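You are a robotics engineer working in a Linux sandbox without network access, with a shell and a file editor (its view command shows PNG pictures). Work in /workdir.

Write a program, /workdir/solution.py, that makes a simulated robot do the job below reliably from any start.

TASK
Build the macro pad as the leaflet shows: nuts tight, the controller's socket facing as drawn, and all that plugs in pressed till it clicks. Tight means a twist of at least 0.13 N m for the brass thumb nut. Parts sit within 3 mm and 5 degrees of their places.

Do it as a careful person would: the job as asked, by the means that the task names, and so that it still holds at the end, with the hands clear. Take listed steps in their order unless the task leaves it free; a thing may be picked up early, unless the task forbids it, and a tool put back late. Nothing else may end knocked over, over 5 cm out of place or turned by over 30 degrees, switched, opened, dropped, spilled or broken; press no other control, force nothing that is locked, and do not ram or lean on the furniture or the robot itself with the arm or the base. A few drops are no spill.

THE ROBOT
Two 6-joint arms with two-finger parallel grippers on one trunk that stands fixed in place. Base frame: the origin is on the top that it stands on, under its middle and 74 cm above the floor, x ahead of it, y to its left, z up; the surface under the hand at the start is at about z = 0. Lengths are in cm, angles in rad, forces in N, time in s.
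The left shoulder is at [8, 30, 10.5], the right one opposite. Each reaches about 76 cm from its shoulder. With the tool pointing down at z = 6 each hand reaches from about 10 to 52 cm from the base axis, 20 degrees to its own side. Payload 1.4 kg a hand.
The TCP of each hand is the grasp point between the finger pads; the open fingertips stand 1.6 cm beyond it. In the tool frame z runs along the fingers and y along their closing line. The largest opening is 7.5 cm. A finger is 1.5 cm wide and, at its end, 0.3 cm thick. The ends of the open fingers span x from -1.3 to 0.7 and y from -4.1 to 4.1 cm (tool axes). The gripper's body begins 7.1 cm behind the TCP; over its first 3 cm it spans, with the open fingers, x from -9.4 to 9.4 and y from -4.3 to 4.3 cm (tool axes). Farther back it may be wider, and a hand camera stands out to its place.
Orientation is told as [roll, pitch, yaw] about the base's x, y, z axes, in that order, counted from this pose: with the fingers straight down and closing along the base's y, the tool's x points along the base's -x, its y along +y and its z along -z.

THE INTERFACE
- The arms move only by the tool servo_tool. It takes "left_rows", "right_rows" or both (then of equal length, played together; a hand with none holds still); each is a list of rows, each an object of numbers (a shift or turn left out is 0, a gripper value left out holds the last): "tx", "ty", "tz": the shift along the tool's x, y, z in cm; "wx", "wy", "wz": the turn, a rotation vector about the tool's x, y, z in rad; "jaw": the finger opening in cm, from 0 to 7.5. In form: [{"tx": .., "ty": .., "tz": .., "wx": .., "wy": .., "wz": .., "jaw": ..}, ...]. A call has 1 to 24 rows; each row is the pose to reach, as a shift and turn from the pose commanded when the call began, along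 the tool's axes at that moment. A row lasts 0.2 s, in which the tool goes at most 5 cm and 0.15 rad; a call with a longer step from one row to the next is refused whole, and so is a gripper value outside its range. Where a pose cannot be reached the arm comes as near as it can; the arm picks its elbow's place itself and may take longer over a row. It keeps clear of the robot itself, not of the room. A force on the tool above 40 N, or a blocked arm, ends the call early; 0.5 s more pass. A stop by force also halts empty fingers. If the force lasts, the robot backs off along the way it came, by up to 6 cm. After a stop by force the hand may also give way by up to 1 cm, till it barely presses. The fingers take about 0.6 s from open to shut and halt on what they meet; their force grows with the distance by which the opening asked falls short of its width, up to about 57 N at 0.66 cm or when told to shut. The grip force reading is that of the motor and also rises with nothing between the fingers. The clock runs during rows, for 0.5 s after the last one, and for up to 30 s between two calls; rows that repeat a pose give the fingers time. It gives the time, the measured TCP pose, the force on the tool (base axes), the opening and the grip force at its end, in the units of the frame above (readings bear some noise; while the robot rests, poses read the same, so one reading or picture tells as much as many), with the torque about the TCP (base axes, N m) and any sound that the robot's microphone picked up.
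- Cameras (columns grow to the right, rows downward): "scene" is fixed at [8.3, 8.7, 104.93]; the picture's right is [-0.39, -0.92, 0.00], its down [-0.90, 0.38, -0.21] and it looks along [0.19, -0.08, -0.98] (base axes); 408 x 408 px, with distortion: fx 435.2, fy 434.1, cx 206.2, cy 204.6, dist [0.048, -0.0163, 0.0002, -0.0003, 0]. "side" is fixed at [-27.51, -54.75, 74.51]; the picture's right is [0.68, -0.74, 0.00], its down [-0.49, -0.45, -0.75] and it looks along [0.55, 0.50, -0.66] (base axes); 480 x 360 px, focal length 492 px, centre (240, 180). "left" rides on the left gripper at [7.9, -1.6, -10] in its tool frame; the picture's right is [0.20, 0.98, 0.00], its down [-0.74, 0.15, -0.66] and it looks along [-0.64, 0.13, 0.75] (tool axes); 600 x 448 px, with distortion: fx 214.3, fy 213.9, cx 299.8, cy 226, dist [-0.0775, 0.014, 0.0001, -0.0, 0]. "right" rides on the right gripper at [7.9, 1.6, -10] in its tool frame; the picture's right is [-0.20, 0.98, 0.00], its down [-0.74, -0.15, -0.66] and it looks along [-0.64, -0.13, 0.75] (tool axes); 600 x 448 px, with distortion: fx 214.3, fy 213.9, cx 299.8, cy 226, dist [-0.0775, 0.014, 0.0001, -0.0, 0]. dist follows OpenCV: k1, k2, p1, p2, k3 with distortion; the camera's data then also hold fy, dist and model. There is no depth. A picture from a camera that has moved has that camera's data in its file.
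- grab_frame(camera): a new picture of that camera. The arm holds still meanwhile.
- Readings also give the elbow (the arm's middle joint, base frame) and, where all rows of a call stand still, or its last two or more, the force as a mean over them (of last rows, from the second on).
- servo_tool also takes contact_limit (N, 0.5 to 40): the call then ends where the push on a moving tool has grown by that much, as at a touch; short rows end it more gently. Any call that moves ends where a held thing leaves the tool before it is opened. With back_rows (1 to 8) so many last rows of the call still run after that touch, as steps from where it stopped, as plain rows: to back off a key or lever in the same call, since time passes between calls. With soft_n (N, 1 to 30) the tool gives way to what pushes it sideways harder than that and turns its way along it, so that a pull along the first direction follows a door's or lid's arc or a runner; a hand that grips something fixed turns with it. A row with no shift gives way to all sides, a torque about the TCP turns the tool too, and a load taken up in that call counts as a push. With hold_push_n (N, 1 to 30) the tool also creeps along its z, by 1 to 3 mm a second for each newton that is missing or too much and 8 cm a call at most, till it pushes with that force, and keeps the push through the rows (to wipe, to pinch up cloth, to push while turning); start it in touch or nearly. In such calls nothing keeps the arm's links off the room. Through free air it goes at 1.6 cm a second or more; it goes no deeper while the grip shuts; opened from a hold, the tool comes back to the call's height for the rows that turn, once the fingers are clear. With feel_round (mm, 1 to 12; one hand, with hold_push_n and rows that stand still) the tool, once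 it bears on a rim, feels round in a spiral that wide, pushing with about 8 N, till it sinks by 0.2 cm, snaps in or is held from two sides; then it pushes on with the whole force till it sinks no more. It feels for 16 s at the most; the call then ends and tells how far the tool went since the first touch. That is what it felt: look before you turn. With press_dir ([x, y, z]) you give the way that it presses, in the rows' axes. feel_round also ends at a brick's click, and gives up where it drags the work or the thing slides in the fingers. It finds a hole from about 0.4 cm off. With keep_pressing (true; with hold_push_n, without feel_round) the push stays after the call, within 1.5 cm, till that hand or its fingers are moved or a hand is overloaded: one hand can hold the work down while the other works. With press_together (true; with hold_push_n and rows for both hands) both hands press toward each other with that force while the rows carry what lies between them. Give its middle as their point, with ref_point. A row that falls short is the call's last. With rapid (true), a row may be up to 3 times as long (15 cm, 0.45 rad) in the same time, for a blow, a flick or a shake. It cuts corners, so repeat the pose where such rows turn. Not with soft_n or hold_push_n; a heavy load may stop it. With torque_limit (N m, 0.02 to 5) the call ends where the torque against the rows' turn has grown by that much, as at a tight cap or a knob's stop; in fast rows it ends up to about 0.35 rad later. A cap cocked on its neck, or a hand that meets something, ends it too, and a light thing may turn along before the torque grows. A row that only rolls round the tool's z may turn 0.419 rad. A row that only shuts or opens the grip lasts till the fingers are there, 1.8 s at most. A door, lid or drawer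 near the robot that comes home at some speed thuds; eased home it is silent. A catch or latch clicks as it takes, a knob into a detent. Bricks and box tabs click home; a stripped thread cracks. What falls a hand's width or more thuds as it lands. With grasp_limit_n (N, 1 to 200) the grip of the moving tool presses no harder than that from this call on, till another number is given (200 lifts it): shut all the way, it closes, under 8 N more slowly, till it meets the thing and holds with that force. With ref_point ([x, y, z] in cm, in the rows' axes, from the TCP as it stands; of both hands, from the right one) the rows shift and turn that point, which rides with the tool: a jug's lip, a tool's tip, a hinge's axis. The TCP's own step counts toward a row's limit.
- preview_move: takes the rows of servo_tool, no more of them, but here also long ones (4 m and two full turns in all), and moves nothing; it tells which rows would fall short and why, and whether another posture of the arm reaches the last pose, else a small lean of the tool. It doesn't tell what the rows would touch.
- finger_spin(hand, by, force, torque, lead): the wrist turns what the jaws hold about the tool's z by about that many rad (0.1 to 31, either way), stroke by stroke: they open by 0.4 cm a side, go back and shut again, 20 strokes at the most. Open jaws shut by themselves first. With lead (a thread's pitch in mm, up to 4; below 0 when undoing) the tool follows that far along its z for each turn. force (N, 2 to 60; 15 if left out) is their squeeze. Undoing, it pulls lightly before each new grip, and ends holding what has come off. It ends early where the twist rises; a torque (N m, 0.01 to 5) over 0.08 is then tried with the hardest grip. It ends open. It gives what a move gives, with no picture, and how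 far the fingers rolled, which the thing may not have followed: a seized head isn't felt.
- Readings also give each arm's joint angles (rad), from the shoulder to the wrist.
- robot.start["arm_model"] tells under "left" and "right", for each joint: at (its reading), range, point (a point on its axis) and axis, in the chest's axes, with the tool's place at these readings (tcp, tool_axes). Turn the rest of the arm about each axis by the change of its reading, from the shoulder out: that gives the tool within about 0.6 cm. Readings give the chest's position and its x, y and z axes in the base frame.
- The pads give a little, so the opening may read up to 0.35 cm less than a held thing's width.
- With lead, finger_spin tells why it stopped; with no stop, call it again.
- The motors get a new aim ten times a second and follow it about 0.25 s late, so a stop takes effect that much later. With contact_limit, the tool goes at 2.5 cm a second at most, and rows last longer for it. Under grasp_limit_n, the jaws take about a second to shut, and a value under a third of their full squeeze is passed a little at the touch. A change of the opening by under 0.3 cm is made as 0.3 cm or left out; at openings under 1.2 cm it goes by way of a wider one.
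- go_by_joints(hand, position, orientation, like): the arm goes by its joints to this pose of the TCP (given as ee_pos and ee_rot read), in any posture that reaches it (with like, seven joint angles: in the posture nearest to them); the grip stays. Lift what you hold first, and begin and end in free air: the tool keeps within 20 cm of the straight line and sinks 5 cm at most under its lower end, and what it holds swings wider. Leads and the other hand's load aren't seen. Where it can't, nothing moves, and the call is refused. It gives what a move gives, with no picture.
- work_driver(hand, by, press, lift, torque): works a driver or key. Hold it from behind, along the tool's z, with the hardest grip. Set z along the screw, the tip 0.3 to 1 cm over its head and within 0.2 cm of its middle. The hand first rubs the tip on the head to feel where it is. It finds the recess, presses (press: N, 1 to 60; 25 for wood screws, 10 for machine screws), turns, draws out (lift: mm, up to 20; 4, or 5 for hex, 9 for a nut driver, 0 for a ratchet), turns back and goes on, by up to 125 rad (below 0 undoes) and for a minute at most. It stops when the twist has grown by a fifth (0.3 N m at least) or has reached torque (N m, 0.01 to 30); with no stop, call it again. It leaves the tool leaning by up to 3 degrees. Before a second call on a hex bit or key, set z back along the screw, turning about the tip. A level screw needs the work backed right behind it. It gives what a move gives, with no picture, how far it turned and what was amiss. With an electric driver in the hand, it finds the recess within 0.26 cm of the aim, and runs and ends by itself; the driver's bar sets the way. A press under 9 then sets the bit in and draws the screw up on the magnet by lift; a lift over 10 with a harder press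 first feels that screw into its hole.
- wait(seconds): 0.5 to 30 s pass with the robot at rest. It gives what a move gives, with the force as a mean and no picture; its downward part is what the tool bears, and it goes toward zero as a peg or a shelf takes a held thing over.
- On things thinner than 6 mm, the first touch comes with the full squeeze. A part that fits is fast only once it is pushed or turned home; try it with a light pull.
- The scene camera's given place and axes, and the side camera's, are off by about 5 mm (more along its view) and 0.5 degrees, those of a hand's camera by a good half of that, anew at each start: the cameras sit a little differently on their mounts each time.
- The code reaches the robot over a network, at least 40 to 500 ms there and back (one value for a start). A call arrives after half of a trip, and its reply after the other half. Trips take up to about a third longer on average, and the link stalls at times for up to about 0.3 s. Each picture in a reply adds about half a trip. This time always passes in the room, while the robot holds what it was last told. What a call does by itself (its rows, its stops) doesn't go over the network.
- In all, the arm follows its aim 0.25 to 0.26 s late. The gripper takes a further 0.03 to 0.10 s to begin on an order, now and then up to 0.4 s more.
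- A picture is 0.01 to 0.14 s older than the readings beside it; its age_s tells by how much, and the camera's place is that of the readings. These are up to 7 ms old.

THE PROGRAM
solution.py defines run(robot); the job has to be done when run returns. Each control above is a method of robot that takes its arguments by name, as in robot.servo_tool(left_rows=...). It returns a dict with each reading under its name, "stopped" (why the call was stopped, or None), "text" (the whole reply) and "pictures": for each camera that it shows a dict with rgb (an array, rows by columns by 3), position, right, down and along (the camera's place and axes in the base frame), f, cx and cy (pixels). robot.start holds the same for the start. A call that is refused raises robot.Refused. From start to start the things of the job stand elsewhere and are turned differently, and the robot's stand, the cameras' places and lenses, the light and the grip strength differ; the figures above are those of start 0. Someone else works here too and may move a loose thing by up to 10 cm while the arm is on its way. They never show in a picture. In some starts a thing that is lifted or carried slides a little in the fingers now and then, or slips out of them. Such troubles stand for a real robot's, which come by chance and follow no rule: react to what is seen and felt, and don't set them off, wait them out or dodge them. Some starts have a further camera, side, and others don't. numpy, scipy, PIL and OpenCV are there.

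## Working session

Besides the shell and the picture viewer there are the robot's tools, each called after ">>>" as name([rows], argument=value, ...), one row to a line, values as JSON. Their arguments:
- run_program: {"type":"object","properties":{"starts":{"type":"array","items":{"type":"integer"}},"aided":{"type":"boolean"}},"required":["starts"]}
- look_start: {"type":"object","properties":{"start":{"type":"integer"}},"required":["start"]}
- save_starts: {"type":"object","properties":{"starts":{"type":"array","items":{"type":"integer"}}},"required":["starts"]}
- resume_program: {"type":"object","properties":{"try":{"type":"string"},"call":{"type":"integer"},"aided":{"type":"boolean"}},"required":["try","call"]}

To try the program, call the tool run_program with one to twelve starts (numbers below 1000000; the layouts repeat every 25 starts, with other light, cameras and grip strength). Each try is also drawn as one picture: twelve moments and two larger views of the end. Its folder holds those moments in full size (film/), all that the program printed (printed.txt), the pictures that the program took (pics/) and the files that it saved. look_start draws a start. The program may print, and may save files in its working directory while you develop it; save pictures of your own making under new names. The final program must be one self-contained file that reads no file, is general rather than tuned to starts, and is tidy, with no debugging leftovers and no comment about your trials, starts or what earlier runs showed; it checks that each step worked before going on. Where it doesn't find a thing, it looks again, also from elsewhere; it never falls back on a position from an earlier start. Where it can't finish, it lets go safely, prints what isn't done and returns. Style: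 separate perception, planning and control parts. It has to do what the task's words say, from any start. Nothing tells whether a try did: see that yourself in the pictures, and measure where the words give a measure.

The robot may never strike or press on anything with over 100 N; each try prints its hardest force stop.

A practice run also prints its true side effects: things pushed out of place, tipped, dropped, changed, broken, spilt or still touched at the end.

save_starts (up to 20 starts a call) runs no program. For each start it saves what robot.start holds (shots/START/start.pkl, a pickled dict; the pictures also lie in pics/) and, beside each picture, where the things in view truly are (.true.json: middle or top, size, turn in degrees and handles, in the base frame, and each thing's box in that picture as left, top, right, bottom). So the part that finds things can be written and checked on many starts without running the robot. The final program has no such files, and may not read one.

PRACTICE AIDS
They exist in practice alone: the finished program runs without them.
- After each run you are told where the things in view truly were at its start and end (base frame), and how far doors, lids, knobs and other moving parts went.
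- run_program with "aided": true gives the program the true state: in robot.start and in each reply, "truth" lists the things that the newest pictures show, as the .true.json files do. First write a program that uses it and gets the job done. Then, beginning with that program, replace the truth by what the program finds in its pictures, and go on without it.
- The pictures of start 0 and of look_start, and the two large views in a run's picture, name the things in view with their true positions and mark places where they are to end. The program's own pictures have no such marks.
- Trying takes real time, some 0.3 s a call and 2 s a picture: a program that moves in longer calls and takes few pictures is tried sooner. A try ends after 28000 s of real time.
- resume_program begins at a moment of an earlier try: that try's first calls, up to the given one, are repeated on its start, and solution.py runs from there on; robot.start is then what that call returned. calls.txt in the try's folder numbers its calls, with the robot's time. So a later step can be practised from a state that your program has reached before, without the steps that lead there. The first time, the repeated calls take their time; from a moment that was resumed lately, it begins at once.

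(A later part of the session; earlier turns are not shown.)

```bash
cd /workdir; cat src/40_scene.py src/32_plates.py
```

```text
# ================================================================ perception: the whole table

ON_PAD = np.array([0.2, 0.2, 0.05, 0.003, 0.003, 0.01])      # how far the pad may be from where it was last seen


def table_end(views):
    """The y at which the table ends on the right, as far as the right hand has seen it."""
    grid = Grid(1.0, (0, 48), (-110, -28))
    rgb, worth = mosaic([view for view in views if view.body.side == "right"], grid, 0.0)
    seen = worth > 0.8
    share = (table_like(tones(rgb)) & seen).sum(0) / np.maximum(seen.sum(0), 8)
    bare = np.convolve(share, np.ones(3) / 3, "same") < 0.15
    return float(grid.y[0, np.nonzero(bare[:-1])[0].max(initial=0)] + 2)


def lies_at(frame, place):
    """Whether a plate seen at this pose lies flat at that place."""
    gap = twist_of(inverse(place) @ frame)
    return norm(gap[:2]) < 0.4 and gap[2] < 0.3 and norm(gap[3:]) < 0.04


class Scene:
    """All that the views have told about the table."""

    def __init__(self, bodies):
        self.atlas = Atlas(bodies)
        self.views = []              # those that tell where the table is bare
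        self.marks = {}              # plate: Landmark, for the plates that lie open to view
        self.finds = []              # what looks like loose small parts
        self.last_seen = {}          # thing: pose, for things that are lost
        self.unsteady = set()        # parts that may have toppled
        self.refuted = collections.defaultdict(list)      # plate: poses at which a close look did not show it
        self.top = None              # the pad's highest layer so far
        self.pad_in_top = None       # the pad's frame, whose origin is the middle of its foot, in that layer's
        self.table_end = -40.0       # y of the table's right edge; other furniture stands beyond it
        self.kit_end = 40.0          # y beyond which things belong to another job
        self.leaflets = np.array([(47.0, y) for y in range(-100, 60, 2)])      # points along the leaflets' feet

    @property
    def pad(self):
        return levelled(self.marks[self.top].frame @ self.pad_in_top, 0)

    def in_kit(self, x, y, slack=0.0):
        return (x > -3) & (x < 62) & (y > self.table_end) & (y < self.kit_end + slack)

    def calibrate(self, views):
        """Finds the arms' errors and the plates in the views of a first survey."""
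        self.views, self.atlas.views = list(views), list(views)
        for body in self.atlas.bodies:
            body.mount = shifted(*camera_shift([view for view in views if view.body is body])) @ body.mount
        for view in views:
            view.update()
            view.mask_robot()
        self.atlas.settle_ties(tie_points(views))
        self.table_end = table_end(views)
        for _ in range(2):
            for plate in (TOP_FRAME, SWITCH_PLATE, BOARD, SPACER, CORK, BASE):
                if plate not in self.marks or not self.marks[plate].sightings:
                    self.marks.pop(plate, None)
                    self.find_plate(plate, views)
                if plate is TOP_FRAME and plate in self.marks:
                    self.kit_end = self.marks[plate].frame[1, 3] + 14
            for plate, mark in self.marks.items():
                sightings = [Sighting(view, plate, mark.frame, 0.3) for view in best_views(views, mark.frame, 12)]
                mark.sightings = [sighting for sighting in sightings if sighting.good]
            self.atlas.settle(4)
        self.take_stock(views)

    def take_stock(self, views):
        """Finds the small parts and the leaflets in the views of a whole survey."""
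        self.views, self.finds = list(views), []
        grid = Grid(1.0, (43, 64), (self.table_end + 2, 50))
        points = grid.points(0.3)
        blocked = (~self.vacant(points) & (self.heights(points, 1.0) == 0)).astype(np.uint8)
        blocked = cv2.morphologyEx(blocked, cv2.MORPH_CLOSE, np.ones((3, 3)))
        blocked = cv2.morphologyEx(blocked, cv2.MORPH_OPEN, np.ones((9, 15)))
        blocked[-1] = 1
        self.leaflets = np.c_[grid.x[blocked.argmax(0), 0] - 1.0, grid.y[0]]
        self.find_parts(PARTS, views)

    def find_plate(self, plate, views, slack=0.0):
        known = [(other, mark.frame) for other, mark in self.marks.items()]
        frame = find_plate(views, plate, lambda x, y: self.in_kit(x, y, slack) & (x < 54), known, self.refuted[plate],
                           plate in self.last_seen)
        if frame is not None:
            self.note(plate, turned_like(plate, frame, self.last_seen[plate]) if plate in self.last_seen else frame)

    def find_parts(self, parts, views, near=None):
        def allowed(x, y):
            printed = x > np.interp(y, *self.leaflets.T[::-1]) + 4      # on a leaflet
            return ~printed & (self.in_kit(x, y) if near is None else self.in_kit(x, y, 10) & (np.hypot(x - near[0, 3], y - near[1, 3]) < 14))

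        for view in views:
            self.mask_pad(view)
        shades = sorted({part.shades[0] for part in parts} | ({"black"} if DISPLAY in parts else set()))
        fresh = find_parts(views, shades, allowed, [part for part in parts if part.toppled and part in self.unsteady])
        self.finds = fresh + [old for old in self.finds if all(distance(old.frame, new.frame) > 1.4 for new in fresh)]

    def search(self, thing, views, near):
        """Looks for a lost thing in these views, near a place or everywhere."""
        if thing in LAYERS:
            self.find_plate(thing, views, 10.0)
        else:
            self.find_parts((thing,), views, near)

    def note(self, plate, frame):
        """Takes a plate as a landmark from now on."""
        heights = (plate.thickness,) if plate is BASE else (plate.thickness, STICK_TOP + plate.thickness)
        self.marks[plate] = Landmark(frame, (LAYER_TOP[plate],) if plate is self.top else heights)
        self.atlas.landmarks.append(self.marks[plate])

    def note_top(self, plate, frame, pad):
        """Takes a plate as the pad's highest layer."""
        self.marks.pop(self.top, None)
        self.top, self.pad_in_top = plate, inverse(levelled(frame, LAYER_TOP[plate])) @ pad
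        self.note(plate, frame)

    def note_laid(self, plate, frame, pad, view):
        """Takes a plate as the pad's highest layer if the view shows it at this pose; False if it does not."""
        sighting = Sighting(view, plate, frame, 0.3)
        if not sighting.good or not lies_at(sighting.frame, frame):
            return False
        seen = levelled(sighting.frame, frame[2, 3])
        self.note_top(plate, seen, blend(pad, seen @ inverse(frame) @ pad, 0.5))
        return True

    def expect(self, thing, frame):
        """Notes that a thing has been put at this pose; one that may topple has to be looked at again."""
        self.last_seen[thing.whole] = frame
        if thing in LAYERS:
            self.note(thing, frame)
        elif not thing.whole.toppled:
            self.finds.append(Find(thing, 1.0, frame))

    def lose(self, thing, frame):
        """Forgets that a thing is at this pose."""
        self.last_seen[thing.whole] = frame
        self.marks.pop(thing, None)
        self.finds = [find for find in self.finds if find.part.whole is not thing.whole or distance(find.frame, frame) > 1.4]

    def finds_of(self, part):
        """What looks like a part, upright or toppled, the likeliest first."""
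        return sorted((find for find in self.finds if find.part.whole is part), key=lambda find: -find.score)

    def sure_finds(self, part):
        """The likeliest of those, as many as the kit has of the part."""
        return self.finds_of(part)[:2 if part is NUT else 1]

    def whereabouts(self, thing):
        """A thing's pose; None if it is not known."""
        if thing in LAYERS:
            return self.marks[thing].frame if thing in self.marks else None
        return next((find.frame for find in self.finds_of(thing)), None)

    def hindrance(self, thing):
        """What has to be moved before a thing can be taken: a plate that lies on it, or its own toppled form; or None."""
        if thing in LAYERS:
            return self.lying_on(thing)
        form = self.finds_of(thing)[0].part
        return None if form is thing else form

    def confirm(self, thing, frame, view):
        """A thing's pose as a close view shows it; None if it is not where it was thought to be."""
        if thing in LAYERS:
            sighting = Sighting(view, thing, frame, 0.3)
            if sighting.good and (thing.turns > 1 or facing([view], thing, sighting.frame) > -0.15):
                return sighting.frame
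            self.refuted[thing].append(frame)
            self.lose(thing, frame)
            return None
        self.lose(thing, frame)
        self.unsteady |= {thing} & {DISPLAY}
        self.find_parts((thing.whole,), [view], frame)
        upright = thing in PARTS
        near = [turned_like(thing, find.frame, frame) for find in self.finds_of(thing.whole) if (find.part in PARTS) == upright]
        weights = np.repeat([1, 4 if upright else 2], 3)
        return next((seen for seen in near if norm(twist_of(inverse(frame) @ seen) * weights) < 1.0), None)

    def add(self, view):
        """Takes in a new view."""
        self.views.append(view)
        self.atlas.views.append(view)
        for plate, mark in self.marks.items():
            if best_views([view], mark.frame, 1):
                sighting = Sighting(view, plate, mark.frame, 0.2)
                if sighting.good:
                    mark.sightings.append(sighting)
        self.atlas.settle(1)
        for old in self.atlas.views[-20:-1]:
            old.forget()
        for old in self.atlas.views[:-20]:
            old.retire()

    def pad_in(self, view):
        """The pad's frame as a view shows it, and whether it shows that well; None if the pad is not where it was."""
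        frame = self.marks[self.top].frame
        fit = Fit([view], self.top, frame, ON_PAD, (6, 4, 3, 2, 2))
        if fit.refuted:
            self.lose(self.top, frame)
            return None, False
        if fit.good and norm(twist_of(inverse(frame) @ fit.frame) * [1, 1, 0, 0, 0, 8]) > 0.3:
            self.note(self.top, fit.frame)
        return levelled(fit.frame, fit.frame[2, 3]) @ self.pad_in_top, fit.good

    def mask_pad(self, view):
        if self.top in self.marks:
            view.mask_solid(carry(self.pad, np.vstack([slab(HALF_LENGTH + 0.2, HALF_WIDTH + 0.2, 0, LAYER_TOP[self.top]),
                                                       slab(POST_U + 1, 1.5, PAD_TOP)])))

    def things(self):
        """Each thing whose pose is known, with that pose."""
        return ([(plate, mark.frame) for plate, mark in self.marks.items()]
                + [(find.part, find.frame) for part in PARTS for find in self.sure_finds(part)])

    def heights(self, points, margin, but=()):
        """How high the known things, but for these, reach within a margin of these points."""
        tops = np.zeros(points.shape[:-1])
        for thing, frame in self.things():
            if thing not in but:
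                inside, above = over(thing, frame, points, margin)
                if inside.any():
                    tops = np.maximum(tops, inside * (self._pad_heights(points, margin) if thing is self.top else
                                                      points[..., 2] - above + thing.relief(carry(inverse(frame), points), margin)))
        return tops

    def _pad_heights(self, points, margin):
        local = carry(inverse(self.pad), points)
        tops = [LAYER_TOP[plate] + plate.relief(local, margin) for plate in LAYERS[:LAYERS.index(self.top) + 1]]
        return np.max(tops + [PAD_TOP * (np.abs(local[..., 1]) < 1.8 + margin) * (self.top is TOP_FRAME)], 0)

    def lying_on(self, plate):
        """The loose plate that lies on this one, if there is any."""
        points = carry(self.marks[plate].frame, [(u, v, 0) for u in np.linspace(-9.8, 9.8, 21) for v in (-2.6, 0, 2.6)])
        for other, mark in self.marks.items():
            inside, above = over(other, mark.frame, points, 0.0)
            if other not in (plate, self.top) and inside.any() and np.median(above[inside]) < 0:
                return other
        return None

    def vacant(self, points):
        """Whether some view sees bare table through each of these points."""
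        return np.any([view.ground_at(points) == BARE for view in self.views], 0)

    def occupied(self, points, thing, frame):
        """Whether some view sees something through each of these points that is not this thing."""
        seen = np.zeros(points.shape[:-1], bool)
        levels = np.linspace(0, frame[2, 3] + thing.relief(np.zeros(3), 20.0), 4)
        for view in self.views:
            eye = view.camera[:3, 3]
            own = [over(thing, frame, eye + (points - eye) * (level - eye[2]) / (points[..., 2:] - eye[2]), 0.3)[0] for level in levels]
            seen |= (view.ground_at(points) == TAKEN) & ~np.any(own, 0)
        return seen


# ================================================================ perception: plates

TONE_BLUR = np.array([0.12, 0.04, 0.04], np.float32)
PALE = ("grey", "white")      # shades that can be taken for one another
LEANS = ((0, 0), (0.25, 0), (-0.25, 0), (0, 0.1), (0, -0.1))      # about u and v, to start from
EDGE_MIX = np.array([[0.33, 0.33, 0.33], [1.0, 0, -0.85], [-0.6, 1.1, -0.5]], np.float32).T


def likeness(tone, *shades):
    """How well tones match any of these shades, from 0 to 1."""
    ranges = [np.array(SHADES[shade], np.float32).T for shade in shades]
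    beyond = [np.maximum(np.maximum(low - tone, tone - high), 0) / TONE_BLUR for low, high in ranges]
    return np.exp(-0.5 * np.min([(far * far).sum(-1) for far in beyond], 0))


def steps_along(profiles, width):
    """At each place of the profiles, the mean over the samples before it less that over those after it."""
    kernel = np.r_[np.ones(width), 0, -np.ones(width)].astype(np.float32) / width
    return cv2.filter2D(profiles, -1, kernel[None], borderType=cv2.BORDER_REPLICATE)


def trace_rims(view, thing, frame, reach):
    """Looks for a thing's rims within reach (pixels) of where its pose puts them.

    Gives, for the samples that the view shows: how the pose moves each across its rim, how far it
    is from the rim in the picture, that distance's spread (infinite where no rim is seen).
    """
    to_camera = inverse(view.camera) @ frame

    def seen(local):
        return view.lens.project(carry(to_camera, local))

    points, across, flank, vague = thing.outline(seen, reach >= 4)
    pixels = seen(points)
    keep = view.shows(pixels, 3) if len(points) else np.zeros(0, bool)
    if keep.sum() < 4:
        return np.zeros((0, 6)), np.zeros(0), np.zeros(0)
    points, pixels, across, flank, vague = (values[keep] for values in (points, pixels, across, flank, vague))

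    pitch = 0.5 if reach < 4 else 1.0
    offsets = np.arange(-math.ceil(reach / pitch) - 4, math.ceil(reach / pitch) + 5) * pitch
    line = pixels[:, None] + across[:, None] * offsets[:, None]
    rgb = sample(view.rgb, line)
    step = steps_along(likeness(tones(rgb), *thing.shades), 4)
    if reach < 4:
        slope = np.linalg.norm(steps_along(rgb @ EDGE_MIX, 1), axis=-1)
        worth = slope * np.clip(cv2.dilate(step, np.ones((1, 5))) / 0.3, 0, 1) / 3.0
    else:
        worth = step * 3.0 * np.exp(-0.5 * (offsets / reach) ** 2)
    worth = worth * view.shows(line, 2)
    rows, best = np.arange(len(worth)), worth[:, 4:-4].argmax(1) + 4
    before, peak, after = (worth[rows, best + i] for i in (-1, 0, 1))
    found = (peak > 1.0) & (peak >= before) & (peak >= after)
    gaps = offsets[best] + pitch * 0.5 * (before - after) / np.minimum(before - 2 * peak + after, -1e-6)
    spreads = (0.3 + 1.0 / np.maximum(peak, 1.0) + 1.2 * flank) if reach < 4 else reach / 4 + flank / 2
    moves = np.stack([((seen(points + 1e-3 * axis) - pixels) * across).sum(1) / 1e-3 for axis in np.eye(3)], 1)
    return np.hstack([moves, np.cross(points, moves)]), np.where(found, gaps, 0), np.where(found, spreads * vague, np.inf)


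def rim_equations(effect, gaps, spreads, prior_firm, prior_pull):
    """Normal equations of the rim samples, with those that disagree with the rest weighed down."""
    step = np.zeros(6)
    for _ in range(4):
        weights = 1 / (spreads ** 2 + (gaps - effect @ step) ** 2)
        weights *= 1 / (1 + ((gaps - effect @ step) / (3 * spreads)) ** 2)
        firm, pull = effect.T @ (effect * weights[:, None]), -effect.T @ (weights * gaps)
        step = -np.linalg.solve(firm + prior_firm, pull + prior_pull)
    agreeing = np.isfinite(spreads) & (np.abs(gaps - effect @ step) < 2 * spreads)
    return firm, pull, step, agreeing


class Fit:
    """The pose near a guess at which a thing's rims best match some views."""

    def __init__(self, views, thing, guess, spread, reaches):
        self.frame, prior = guess, np.diag(np.asarray(spread, float) ** -2)
        for reach in reaches:
            traces = [trace_rims(view, thing, self.frame, reach) for view in views]
            effect, gaps, spreads = (np.concatenate(part) for part in zip(*traces))
            prior_pull = prior @ twist_of(inverse(guess) @ self.frame)
            self.firm, pull, step, agreeing = rim_equations(effect, gaps, spreads, prior, prior_pull)
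            self.frame = self.frame @ twisted(step)
        self.pull = pull + self.firm @ step
        self.agreeing, self.shown = int(agreeing.sum()), len(agreeing)      # how many samples agree, and of how many
        crosswise = agreeing[np.abs(effect[:, 0]) > np.abs(effect[:, 1])]
        self.anchored = crosswise.sum() >= 3                                # whether they fix its place lengthwise
        self.good = self.anchored and self.agreeing >= 25 and agreeing.mean() > 0.45 and crosswise.mean() >= 0.35
        self.refuted = self.shown >= 50 and agreeing.mean() < (0.3 if self.anchored else 0.55)


class Sighting(Fit):
    """What one view tells about a plate's pose relative to its camera."""

    def __init__(self, view, plate, guess, spread):
        super().__init__([view], plate, guess, spread * np.array([1, 1, 1, 0.12, 0.08, 0.08]), (8, 5, 3, 2, 2))
        self.view, self.relative = view, inverse(view.camera) @ self.frame
        into_plate = adjoint(inverse(self.frame) @ view.hand)
        noise = into_plate @ np.diag(VIEW_NOISE ** 2) @ into_plate.T
        loosen = np.linalg.inv(np.eye(6) + self.firm @ noise)
        self.firm, self.pull = loosen @ self.firm, loosen @ self.pull

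    def linearised(self, frame):
        gap = twist_of(inverse(self.view.camera @ self.relative) @ frame)
        weight = 1 / (1 + gap @ self.firm @ gap / 12)
        return weight * self.firm, weight * (self.firm @ gap + self.pull)


def match_plate(plate, grid, evidence):
    """The level poses (x, y, yaw) at which a plate best covers the evidence for it, with their scores."""
    span = np.arange(-28, 29) * grid.step
    x, y = np.meshgrid(span, span, indexing="ij")
    best, turns = np.full(grid.shape, -9.0, np.float32), np.zeros(grid.shape)
    for yaw in np.arange(0, 2 * math.pi / plate.turns, math.pi / 36):
        u, v = x * math.cos(yaw) + y * math.sin(yaw), y * math.cos(yaw) - x * math.sin(yaw)
        top = plate.covers(u, v)
        beside = ~top & (np.abs(u) < HALF_LENGTH + 1.0) & (np.abs(v) < HALF_WIDTH + 1.0)
        kernel = top / top.sum() - 0.8 * beside / beside.sum()
        score = cv2.filter2D(evidence, -1, kernel.astype(np.float32), borderType=cv2.BORDER_CONSTANT)
        turns[score > best] = yaw
        best = np.maximum(best, score)
    peaks = np.argwhere((best == cv2.dilate(best, np.ones((13, 13)))) & (best > 0.2))
    found = [(float(best[i, j]), (grid.x[i, j], grid.y[i, j], turns[i, j])) for i, j in peaks]
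    return sorted(found, reverse=True)


def best_views(views, frame, count):
    """The views that show most of a plate, and most sharply."""
    marks = carry(frame, [(u, v, 0) for u in (-10, -5, 0, 5, 10) for v in (-2.8, 2.8)])
    worth = [(np.minimum(view.sharpness(marks), 12) * view.shows(view.project(marks), 4)).sum() for view in views]
    return [views[i] for i in np.argsort(worth)[::-1][:count] if worth[i] > 20]


def lift_plate(views, plate, place, height):
    """A plate's full pose from its level pose in a mosaic, and the share of its rims that is seen."""
    level = flat_pose(place[0], place[1], height, place[2])
    views, fits = best_views(views, level, 5), []
    for lean in LEANS if views else ():
        fit = Fit(views, plate, level @ twisted([0, 0, 0, *lean, 0]), [2, 2, 0.7, 0.15, 0.08, 0.2], (12, 10, 7, 5, 3, 3))
        fits.append((fit.agreeing / max(fit.shown, 60) * (1.0 if fit.anchored else 0.4), fit.frame))
        if fits[-1][0] > 0.8:
            break
    share, frame = max(fits, key=lambda fit: fit[0], default=(0.0, level))
    return share, frame @ HALF_TURN if plate.turns == 1 and facing(views, plate, frame) < 0 else frame


def facing(views, plate, frame):
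    """Above 0 if the views show a plate's ends where this pose puts them, below 0 if they are the other way round."""
    looks = []
    for turned in (frame @ HALF_TURN, frame):
        seen = [(view, view.project(carry(turned, plate.telltales))) for view in views]
        alike = [likeness(sample(view.tones, pixels), *plate.shades)[view.shows(pixels)] for view, pixels in seen]
        looks.append(np.concatenate(alike + [[0.5]]).mean())
    return looks[0] - looks[1]


def over(thing, frame, points, margin):
    """Which points lie over or under a thing, and how far above its frame's plane."""
    local = carry(inverse(frame), points)
    return (np.abs(local[..., :2]) < thing.half_sizes + margin).all(-1), local[..., 2]


def plate_matches(views, plate, allowed, height, covers):
    """Poses at about this height at which the views show a plate, perhaps partly under others; each with a score."""
    def hidden(points):
        return np.any([over(other, frame, points, 0.3)[0] for other, frame in covers] + [np.zeros(points.shape[:-1], bool)], 0)

    grid = Grid(0.4, (-8, 60), (-92, 40))
    rgb, worth = mosaic(views, grid, height)
    evidence = (likeness(tones(rgb), *plate.shades) * (worth > 1) * allowed(grid.x, grid.y)).astype(np.float32)
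    evidence[hidden(grid.points(height))] = 0.25
    matches = [(score, place) for score, place in match_plate(plate, grid, evidence)
               if hidden(carry(flat_pose(*place[:2], height, place[2]), plate.points)).mean() < 0.8]
    for score, place in matches[:3]:
        if score > 0.5 * matches[0][0]:
            share, frame = lift_plate(views, plate, place, height)
            in_sight = max(1 - hidden(carry(frame, plate.points)).mean(), 0.35)
            yield min(share / in_sight, 1.0) + 0.5 * score, frame


def find_plate(views, plate, allowed, known, refuted, fallen):
    """A plate's pose, or None if the views do not show it.

    It may lie partly under the known plates, and on top of them if it has fallen.  Poses that a
    close look has refuted count less.
    """
    def mistaken(frame):
        alike = [other for thing, other in known if thing.shades[0] in PALE and plate.shades[0] in PALE]
        return any(distance(frame, other) < 0.6 and abs(wrapped(yaw_of(frame) - yaw_of(other), math.pi)) < 0.08
                   and frame[2, 3] < other[2, 3] + 0.15 for other in alike)

    fits = list(plate_matches(views, plate, allowed, plate.thickness + (0 if plate is BASE else STICK_TOP), known))
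    for height in (plate.thickness, 1.6, 2.9) if fallen else ():
        if max((score for score, _ in fits), default=0) < 1.15:
            fits += [(score, frame) for score, frame in plate_matches(views, plate, allowed, height, ()) if not mistaken(frame)]
    fits = [(score - 0.15 * sum(distance(frame, old) < 0.8 for old in refuted), frame) for score, frame in fits]
    return max([(0.85, None)] + fits, key=lambda fit: fit[0])[1]
```

```bash
cd /workdir; grep -n "def in_hand" -A40 src/33_parts.py; cat src/20_kinematics.py | sed -n 60,173p; cat ed.py; cat mkdev.sh mkexp.sh
```

```text
147:def in_hand(view, thing, guess):
148-    """The pose of a thing in the fingers; None if the view does not show it well."""
149-    if thing in LAYERS:
150-        fit = Sighting(view, thing, guess, 0.3)
151-        if fit.good:
152-            return fit.frame
153-        lengthwise = (inverse(fit.frame) @ guess)[0, 3]      # with both ends hidden, the view can't tell this
154-        return fit.frame @ shifted(x=lengthwise) if fit.agreeing >= max(45, 0.6 * fit.shown) else None
155-    fit = Fit([view], thing, guess, IN_HAND, (5, 3, 2, 2))
156-    return fit.frame if fit.agreeing >= max(7, 0.65 * fit.shown) else None
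157-
158-
        return np.minimum(joints - self.limits[:, 0], self.limits[:, 1] - joints)


class Body:
    """Where a hand and its camera truly are: the motors' readings with the errors found in pictures.

    The errors are, six numbers each: the readings' origin, the joints' zeros, the joints' sag and
    the camera's mount.
    """

    SPREAD = np.r_[[1.5] * 3, [0.02] * 3, [0.02] * 3, 0.06, 0.04, 0.05, [0.005] * 6, [0.05] * 3, [0.005] * 3]
    MASSES = (1.0, 1.0, 0.5, 0.9)     # upper arm, forearm, wrist, hand (kg, roughly)
    FOOT_PLATE = (3.6, 10.0)          # half sizes

    def __init__(self, side, start):
        self.side = side
        self.chain = Chain(start["arm_model"][side], np.array(start["chest position"]))
        picture = start["pictures"][side]
        axes = Rotation.from_matrix(np.c_[picture["right"], picture["down"], picture["along"]])
        self.mount = inverse(read_pose(start, side)) @ pose(axes.as_matrix(), picture["position"])
        self.errors = np.zeros(len(self.SPREAD))

    def loads(self, joints):
        """The weight's torque on each joint (N m)."""
        tool, axes, points = self.chain.forward(joints)
        middles = [(points[1] + points[2]) / 2, (points[2] + points[3]) / 2, points[4], carry(tool, [-3, 0, -10])]
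        torques = np.zeros(6)
        for last, middle, mass in zip((1, 2, 4, 5), middles, self.MASSES):
            torques[:last + 1] += (np.cross(middle - points, -UP * mass * 0.098) * axes).sum(1)[:last + 1]
        return torques

    def _origin(self):
        foot = shifted(*self.chain.foot)
        return foot @ twisted(self.errors[:6]) @ inverse(foot)

    def camera_in_hand(self):
        return twisted(self.errors[18:]) @ self.mount

    def joints(self, reading):
        """The true joint angles at a reading of the tool's pose."""
        joints = self.chain.solve(self._origin() @ reading, stretch=True)
        return joints + self.errors[6:12] + self.errors[12:18] * self.loads(joints)

    def hand(self, reading):
        """The hand's true pose at a reading of the tool's pose."""
        return self.chain.forward(self.joints(reading))[0]

    def reading_for(self, hand):
        """What the tool's pose reads when the hand has this true pose."""
        joints = self.chain.solve(hand, stretch=True) - self.errors[6:12]
        unloaded = joints - self.errors[12:18] * self.loads(joints)
        unloaded = joints - self.errors[12:18] * self.loads(unloaded)
        return inverse(self._origin()) @ self.chain.forward(unloaded)[0]

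    def slack(self, joints):
        """How far each joint is from the nearer end of its range, truly or by its reading."""
        true, read = self.chain.slack(joints), joints - self.errors[6:12]
        if true.min() < 0.35:
            read = read - self.errors[12:18] * self.loads(joints)
        return np.minimum(true, self.chain.slack(read))

    def posture(self, hand, least_slack=0.04):
        """The true joint angles for a pose of the hand; None if it is out of reach."""
        joints = self.chain.solve(hand)
        return joints if joints is not None and self.slack(joints).min() > least_slack else None

    def leaning(self, hand, most=0.9):
        """The pose with the fingers leant outward as little as is needed to reach it with ease; None if that won't do."""
        outward, best, ease = unit(hand[:2, 3] - self.chain.foot), None, 0.02
        for lean in np.arange(0, most + 0.01, 0.05):
            leant = pose(rotation(lean * np.array([outward[1], -outward[0], 0])) @ hand[:3, :3], hand[:3, 3])
            joints = self.chain.solve(leant)
            slack = -1.0 if joints is None else self.slack(joints).min()
            if slack > 0.06:
                return leant
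            if slack > ease + 0.005:
                best, ease = leant, slack
        return best

    def arm_balls(self, joints):
        """Balls (x, y, z, radius) that fill the arm from its foot to its forearm."""
        _, _, points = self.chain.forward(joints)
        foot = np.r_[self.chain.foot, 3.0]
        links = ((foot, points[1], 3, 4.4), (points[1], points[2], 8, 3.8), (points[2], points[3], 8, 3.8))
        return np.array([np.r_[a + (b - a) * share, radius] for a, b, count, radius in links
                         for share in np.linspace(0, 1, count)])

    def foot_gap(self, points):
        """How far these points are from the plate on which the arm is mounted."""
        return np.linalg.norm(np.maximum(np.abs(points[..., :2] - self.chain.foot) - self.FOOT_PLATE, 0), axis=-1)

    def hand_balls(self, joints):
        """Balls that fill the wrist, the gripper's body and the camera."""
        tool, _, points = self.chain.forward(joints)
        lens, motor = self.mount[:3, 3], points[4] + 2.0 * unit(points[4] - carry(tool, [-4.4, 0, -16.6]))
        local = [(x, y, -8.7, 2.0) for x in (-7.6, -4.4, -1.2) for y in (-3, 0, 3)] + [(-4.4, 0, z, 3.6) for z in (-12, -16)]
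        local += [(*(lens + [0.3, 0, -0.8]), 2.0), (4, lens[1], -12.5, 1.6), (1, lens[1], -14, 1.6)]
        local = np.array(local, float)
        local[:, :3] = carry(tool, local[:, :3])
        return np.vstack([local, np.r_[points[4], 4.2], np.r_[motor, 3.6], np.r_[points[3], 4.2], np.r_[(points[3] + points[4]) / 2, 4.2]])

    def error_twists(self, reading):
        """How each error moves the camera: one column each, a shift at the origin and a turn."""
        joints = self.joints(reading)
        tool, axes, points = self.chain.forward(joints)
        hinges = np.vstack([np.cross(points, axes).T, axes.T])
        return np.hstack([adjoint(shifted(*self.chain.foot)), hinges, hinges * self.loads(joints), adjoint(tool)])


def read_pose(reply, side):
    turn = Rotation.from_euler("xyz", reply[side + "_ee_rot"]).as_matrix()
    return pose(turn @ TOOL_DOWN, reply[side + "_ee_pos"])


def sub(f,a,b,n=1):
    f='/workdir/src/'+f; s=open(f).read(); assert s.count(a)>=1,(f,a); open(f,'w').write(s.replace(a,b) if n==0 else s.replace(a,b,n))
def cut(f,a,b,new):
    """replace from the start of a up to (not including) b; b None = end"""
    f='/workdir/src/'+f; s=open(f).read(); i=s.index(a); j=s.index(b,i+1) if b else len(s); open(f,'w').write(s[:i]+new+s[j:])
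#!/bin/bash
# ./mkdev.sh "limit=600, stop_on_trouble=True"
cd /workdir; ./build.sh || exit 1; d=/workdir/snap/$(date +%H%M%S); mkdir -p $d
(cat lib.py; sed "s|^#OPTIONS|OPT.update($1)|" devtail.py) > $d/prog.py
echo "import sys; sys.path.insert(0,'$d')
from prog import run" > solution.py; rm -f tmp/stop tmp/fails; cd tmp; python3 -c "import sys; sys.path.insert(0,'..'); import solution"
#!/bin/bash
# ./mkexp.sh < code  (code defines run(robot), with all of prog's names)
cd /workdir; ./build.sh || exit 1; d=/workdir/snap/$(date +%H%M%S); mkdir -p $d
(cat lib.py devtail.py; cat) > $d/prog.py
echo "import sys; sys.path.insert(0,'$d')
from prog import run" > solution.py; rm -f tmp/stop; cd tmp; python3 -c "import sys; sys.path.insert(0,'..'); import solution"
```

```bash
cd /workdir; cat devtail.py; cat tmp/exp6.py | head -60; cat ck.py
```

```text
# ------------------------------------------------ development wrappers (not part of the final program)
import pickle, time, traceback, os, json, gzip, copy
np.set_printoptions(suppress=True, linewidth=200, precision=2, floatmode='maxprec')
OPT = dict(limit=1e9, stop_on_trouble=False, last_step=None, resume=None)
#OPTIONS
class D: quiet = False; preview = ''; t0 = time.time(); t = 0; calls = 0; truth = []; reply = {}; log = open('log.txt', 'w', buffering=1); step = 0; B = None; recs = open('recs.pkl', 'wb')
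class Enough(BaseException): pass
def P(*a): print(f"{D.t:6.1f} c{D.calls}", *a, file=D.log)
def deg(t): return t * [1, 1, 1, 57.3, 57.3, 57.3]
def show(f): return f"{f[:3,3]} y{np.degrees(yaw_of(f)):.0f} t{np.degrees(tilt_of(f)):.1f}"
TN = {'base': 'macro pad base', 'circuit board': 'green circuit board', 'spacer': 'white spacer', 'switch plate': 'macro pad switch plate', 'top frame': 'orange top frame', 'controller': 'blue controller board'}
def true_of(thing, near):
    n = TN.get(thing.name, thing.name.replace(' switch', ' key switch'))
    c = [t for t in D.truth if n in t['name']]
    if not c: return 'true ?'
    t = min(c, key=lambda t: norm(np.array(t['centre']) - near[:3, 3]))
    mid = (thing.corners[:, 2].min() * (thing in LAYERS) + max(thing.relief(np.zeros(3), 20), 1.5 * ('switch' in thing.name and thing not in LAYERS), 1.2 * (thing is CONTROLLER))) / 2
    d = np.array(t['centre']) - carry(near, [0, 0, mid])
    return f"true-bel {d} dy{wrapped(t['yaw'] - np.degrees(yaw_of(near)), 360 / (thing.turns or 3600)):.0f} tilt{t['tilt']}"
NAMED = {t.name: t for t in LAYERS + PARTS}
NAMED.update({f'{p.name}#{i}': t for p in PARTS for i, t in enumerate(p.toppled)}); KEYS = {t: k for k, t in NAMED.items()}
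class Pk(pickle.Pickler):
    def persistent_id(self, o):
        if isinstance(o, (Plate, Part)): return KEYS[o]
        if isinstance(o, Spy): return 'robot'
    def reducer_override(self, o):
        if isinstance(o, View):
            d = {k: v for k, v in vars(o).items() if k not in ('rgb', 'tones', 'clearance')}
            if 'raw' in d and all(o is not v for v in D.B.scene.views[-1:]): d['ground'] = o.ground; d.pop('raw'); d.pop('free')
            return View.__new__, (View,), d
        return NotImplemented
def checkpoint(name):
    with gzip.open(name + '.pkl.gz', 'wb', 1) as f: Pk(f).dump(D.B)
def load_checkpoint(path, robot):
    class U(pickle.Unpickler):
        def persistent_load(self, k): return robot if k == 'robot' else NAMED[k]
        def find_class(self, m, n): return globals()[n] if n.split('.')[0] in globals() and isinstance(globals().get(n), type) else super().find_class(m, n)
    return U(gzip.open(path)).load()
class Spy:
    def __init__(s, r): s.r, s.start, s.Refused = r, r.start, r.Refused
    def __getattr__(s, name):
        def call(**k):
            if time.time() - D.t0 > OPT['limit'] or os.path.exists('/workdir/tmp/stop'): raise Enough()
            r = getattr(s.r, name)(**k); D.calls += 1; D.t = r.get('t', D.t); D.truth = r.get('truth') or D.truth
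            if name == 'preview_move':
                D.preview = r['text'][:150]
                if 'every row' not in r['text'] and not D.quiet: P('   preview', r['text'])
            elif name != 'grab_frame':
                D.reply = r; x = [l for l in r['text'].split('\n') if l and not l.startswith(('left_', 'right_', 'left joints', 'right joints', 'chest', 't:', 'stops so far'))]
                if x: P('   !', x)
            return r
        return call
def wrap(owner, name):
    def deco(f):
        old = owner[name] if isinstance(owner, dict) else getattr(owner, name)
        new = lambda *a, **k: f(old, *a, **k); new.__name__ = name
        owner.__setitem__(name, new) if isinstance(owner, dict) else setattr(owner, name, new)
    return deco
G = globals()
def feel(arm): return f"w{arm.opening} gf{D.reply.get(arm.side+'_finger_force')} F{D.reply.get(arm.side+'_contact_force')}"
@wrap(Trouble, '__init__')
def _(old, self, *a):
    old(self, *a); P('TROUBLE', *a, [f.name for f in traceback.extract_stack() if f.name not in ('_', '<lambda>', 'run')][-5:])
    for arm in D.B.handler.arms:
        if arm.thing: P('   held', show(arm.hand @ arm.held), true_of(arm.thing, arm.hand @ arm.held), feel(arm))
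        elif arm.grasp: P('   fingers', show(arm.hand), feel(arm))
    if OPT['stop_on_trouble']: raise Enough()
@wrap(Arm, 'look')
def _(old, arm):
    v = old(arm); S = D.B.scene
    pickle.dump(dict(call=D.calls, side=arm.side, reading=arm.reading, opening=arm.opening, errors=arm.body.errors.copy(), mount=arm.body.mount, balls=v.robot_balls, table=v.table,
                     thing=arm.thing and KEYS[arm.thing], held=arm.held, top=S.top and S.top.name, pad=S.pad if S.top in S.marks else None, truth=D.truth, step=D.step,
                     where=[f.name for f in traceback.extract_stack() if f.name not in ('_', '<lambda>', 'look')][-1]), D.recs); D.recs.flush()
    return v
@wrap(Handler, 'tour')
def _(old, *a, **k):
    v = old(*a, **k); P('tour', len(v), 'views'); return v
@wrap(Scene, 'take_stock')
def _(old, S, views):
    old(S, views); P('table', S.table_end, round(S.kit_end), 'leaflet', S.leaflets[S.leaflets[:, 1] < S.kit_end, 0].min())
    P('plates', *[f"{p.name[:4]} {show(m.frame)} n{len(m.sightings)};" for p, m in S.marks.items()])
    P('finds', *[f"{f.part.name} {f.score:.2f} {f.frame[:2,3].round(0)};" for f in S.finds])
@wrap(Scene, 'search')
def _(old, S, thing, views, near):
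    old(S, thing, views, near); f = S.whereabouts(thing); P('search', KEYS[S.finds_of(thing)[0].part] if S.finds_of(thing) else thing.name, len(views), 'views:', None if f is None else show(f) + ' ' + true_of(thing, f))
@wrap(Scene, 'confirm')
def _(old, S, thing, frame, view):
    f = old(S, thing, frame, view)
    P('  confirm', 'NO ' + true_of(thing, frame) if f is None else f"{deg(twist_of(inverse(frame) @ f))} {true_of(thing, f)}", [f'{KEYS[x.part][-2:]} {x.score:.2f}' for x in S.finds if x.part.whole is thing.whole]); return f
@wrap(Handler, 'take')
def _(old, H, m):
    thing, frame = m.thing, m.frame; g = m.grasp; P('take', KEYS[thing], show(frame), m.body.side, f"cost {m.cost:.1f} yaw {np.degrees(g.yaw):.0f} at {g.hand[:3,3]} pitch {np.degrees(math.acos(min(-g.hand[2,2],1))):.0f} fit={g.fitting} touch={g.touching}")
    arm = old(H, m)
    if arm: P('  taken', feel(arm), 'held', deg(twist_of(g.hand @ arm.held)), true_of(thing, arm.hand @ arm.held))
    return arm
@wrap(Handler, 'put_down')
def _(old, H, arm, place):
    t = arm.thing; P('put', t.name, show(place)); old(H, arm, place); f = H.scene.last_seen[t.whole]; P('  put', show(f), true_of(t, f))
@wrap(Fit, '__init__')
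def _(old, f, *a):
    old(f, *a); D.fit = f
@wrap(G, 'in_hand')
def _(old, view, thing, guess):
    r = old(view, thing, guess); f = D.fit; P('  in hand', 'ok' if r is not None else 'NO', f"{f.agreeing}/{f.shown}", deg(twist_of(view.hand) * 0 + np.r_[view.hand[:3, :3].T @ (f.frame - guess)[:3, 3], view.hand[:3, :3].T @ turn_vector(f.frame @ inverse(guess))]), true_of(thing, guess if r is None else r)); return r
@wrap(Scene, 'pad_in')
def _(old, S, view):
    was = S.pad; r = old(S, view); f = D.fit; P('  pad', f"{f.agreeing}/{f.shown} good={f.good}", 'NO' if r[0] is None else deg(twist_of(inverse(was) @ r[0]))[[0, 1, 2, 5]]); return r
@wrap(Scene, 'note_laid')
def _(old, S, plate, frame, pad, view):
    r = old(S, plate, frame, pad, view); f = D.fit; P('  laid', r, f"{f.agreeing}/{f.shown}", deg(twist_of(inverse(frame) @ f.frame)), true_of(plate, frame)); return r
@wrap(Builder, 'thread')
def _(old, B, arm, target, across):
    r = old(B, arm, target, across); P('  thread', r is not None, across, deg(twist_of(inverse(B.scene.pad @ target) @ arm.hand @ arm.held)), feel(arm)); return r
@wrap(Fitter, 'touch_rim')
def _(old, F, across, yaw, errors):
    h = F.arm.held; r = old(F, across, yaw, errors); P('  rim', F.offset(), 'held moved', (F.arm.held - h)[:3, 3], feel(F.arm), true_of(F.seat.part, F.arm.hand @ F.arm.held), f"yaw {np.degrees(wrapped(hand_yaw(F.arm.hand) - yaw_of(F.pad))):.0f}", r, f"err {errors[-1]:.2f}"); return r
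@wrap(Handler, 'permits')
def _(old, H, m):
    D.quiet = True; r = old(H, m); D.quiet = False; g = m.grasp; P('  permits', r, m.body.side, f"cost {m.cost:.1f} yaw {np.degrees(g.yaw):.0f} lean {g.way[:2]}", '' if r else D.preview); return r
@wrap(Handler, 'shut')
def _(old, H, arm, thing):
    z = arm.hand[2, 3]; old(H, arm, thing)
    if thing in PARTS: P(f'  shut w{arm.opening} tips {arm.hand[2, 3] - FINGERTIP:.2f} moved {arm.hand[2, 3] - z:.2f}')
@wrap(Fitter, 'seek')
def _(old, F, search, hops):
    D.hops = []; D.F = F; r = old(F, search, hops); D.F = None; P('  seek', r, len(D.hops), *D.hops); return r
@wrap(Arm, 'nudge')
def _(old, arm, s):
    old(arm, s)
    if getattr(D, 'F', None): D.hops.append(D.F.offset())
    elif arm.thing in LAYERS and len(s) > 20: P('  wiggle', deg(twist_of(inverse(D.B.scene.pad @ shifted(z=POST_TOP + arm.thing.thickness)) @ arm.hand @ arm.held)), feel(arm))
@wrap(Handler, 'close_on')
def _(old, H, arm, thing, frame, grasp, rise):
    r = old(H, arm, thing, frame, grasp, rise)
    if thing in PARTS: P('  closed', feel(arm), deg(twist_of(inverse(frame @ grasp.hand) @ arm.hand)))
    return r
@wrap(Fitter, 'work_in')
def _(old, F):
    c = D.calls; old(F)
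    if D.calls > c: D.hops.append(f'W{F.offset()[2]:.2f}')
@wrap(Fitter, 'press')
def _(old, F):
    old(F); r = F.clicked(); P('  home' if F.arm.thing else '  TOP', r, F.offset(), feel(F.arm), true_of(F.seat.part, F.arm.hand @ F.arm.held)); return r
@wrap(Arm, 'twirl')
def _(old, arm, place, yaw, jaw, step, **k):
    y = hand_yaw(arm.hand); r = old(arm, place, yaw, jaw, step, **k)
    if k != {'rapid': True}:
        n = sorted((t for t in D.truth if 'nut' in t['name']), key=lambda t: norm(np.array(t['centre']) - place))[:1]
        P('  twirl', r, k.get('torque_limit'), f"{wrapped(hand_yaw(arm.hand) - y):.2f}", arm.hand[:3, 3] - place, feel(arm), 'Tz', D.reply[arm.side + '_torque'][2], [(t['centre'][2], t['yaw']) for t in n])
    return r
def failed():
    open('/workdir/tmp/fails', 'a').write('x')
    if os.path.getsize('/workdir/tmp/fails') >= OPT.get('most_fails', 99): open('/workdir/tmp/stop', 'w')
def run(robot):
    spy = Spy(robot); first = 0
    try:
        if OPT['resume']:
            D.B = B = load_checkpoint(OPT['resume'], spy); first = int(OPT['resume'].split('step')[-1][:2]); r = spy.wait(seconds=.5)
            for arm in B.handler.arms: arm._note(r)
        else: D.B = B = Builder(spy)
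        for D.step, (name, step, args) in list(enumerate(B.steps()))[first:]:
            P(f"===== {D.step} {name} (real {time.time() - D.t0:.0f} s, cpu {time.process_time():.0f})")
            if D.step in OPT.get('skip', ()): continue
            if D.step: checkpoint(f'step{D.step:02}')
            if B.attempt(step, args): 
                P('GAVE UP'); print('gave up', name); failed()
                if D.step < 8 or not OPT.get('go_on'): break
            if D.step == OPT['last_step']: break
        else: P('DONE'); print('done')
        B.attempt(B.withdraw, ())
    except Enough: P('ENOUGH'); checkpoint('last')
    except Exception: P('EXCEPTION', traceback.format_exc()); print('exception'); failed(); checkpoint('last')
    P(f"end real {time.time() - D.t0:.0f} s")
def restore(robot, run, step):
    spy = Spy(robot); D.B = B = load_checkpoint(f'/workdir/runs/{run}/step{step:02}.pkl.gz' if step != 'last' else f'/workdir/runs/{run}/last.pkl.gz', spy); r = spy.wait(seconds=.5)
    for arm in B.handler.arms: arm._note(r)
    return B
setattr(Handler,'<lambda>',Handler.permits)
def run(robot):
  OPT['limit'] = 600
  try:
    B = restore(robot, '046_start4', 1); H = B.handler; S = B.scene; Pl = B.planner
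    f = S.whereabouts(KNOB); arm = H.right; body = arm.body; out = []
    H.park(arm.other); H.travel(arm, tool_pose([24, -37, 9], 0), 3.0)
    def ask(hs):
        t = robot.preview_move(**{arm.side + '_rows': [arm._row(body.reading_for(x), 2.8) for x in hs]})['text']
        return (t.split('fall short: row ')[1].split(' (')[0].replace(', ', '') + ('B' if 'body' in t else 'r') + t.split('short by ')[1][:3] if 'fall short' in t else 'ok')[-7:].ljust(7)
    for yaw in np.radians(np.arange(-60, 1, 7.5)):
        line = []
        for pitch in (.62, .7, .78, .86):
            h = tool_pose(f[:3, 3] + [0, 0, 0.3 + .55 * pitch], yaw, pitch) @ shifted(z=-FINGERTIP)
            j = body.posture(h, 0.015)
            if j is None: line.append('       --       '); continue
            mv = np.vstack([body.hand_balls(j)[:-2], carry_balls(h, finger_balls(2.8))]); gap = ball_gaps(mv, body.arm_balls(j)[:10]).min()
            line.append(f"{gap:4.1f} {H.room.headroom(body.hand_balls(j)):4.1f} " + ask([shifted(5, -1, 4) @ h, h @ shifted(z=-3.4), h @ shifted(z=-1.7), h]) + ask([shifted(5, -2, 3) @ h, shifted(3, -1, 1.5) @ h, shifted(1.5, -0.5, .7) @ h, h]) + '|')
        P(f'{np.degrees(yaw):5.0f}', *line)
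    P(body.chain.limits.tolist(), body.errors[6:12], j)
  except BaseException: P('EXCEPTION', traceback.format_exc()[-900:])
  finally: P('end real', time.time() - D.t0)
from rec import *
import lib, gzip, time
def load(run, step):
    class U(pickle.Unpickler):
        def persistent_load(self, k): return None if k == 'robot' else NAMED[k]
        def find_class(self, m, n): return getattr(lib,n) if isinstance(getattr(lib,n.split('.')[0],None), type) and '.' not in n else super().find_class(m, n)
    return U(gzip.open(f'/workdir/runs/{run}/'+(f'step{step:02}' if step!='last' else 'last')+'.pkl.gz')).load()
def show(f): return f"{f[:3,3]} y{np.degrees(yaw_of(f)):.0f} t{np.degrees(tilt_of(f)):.1f}"
setattr(lib.Handler,'<lambda>',lib.Handler.permits)
```

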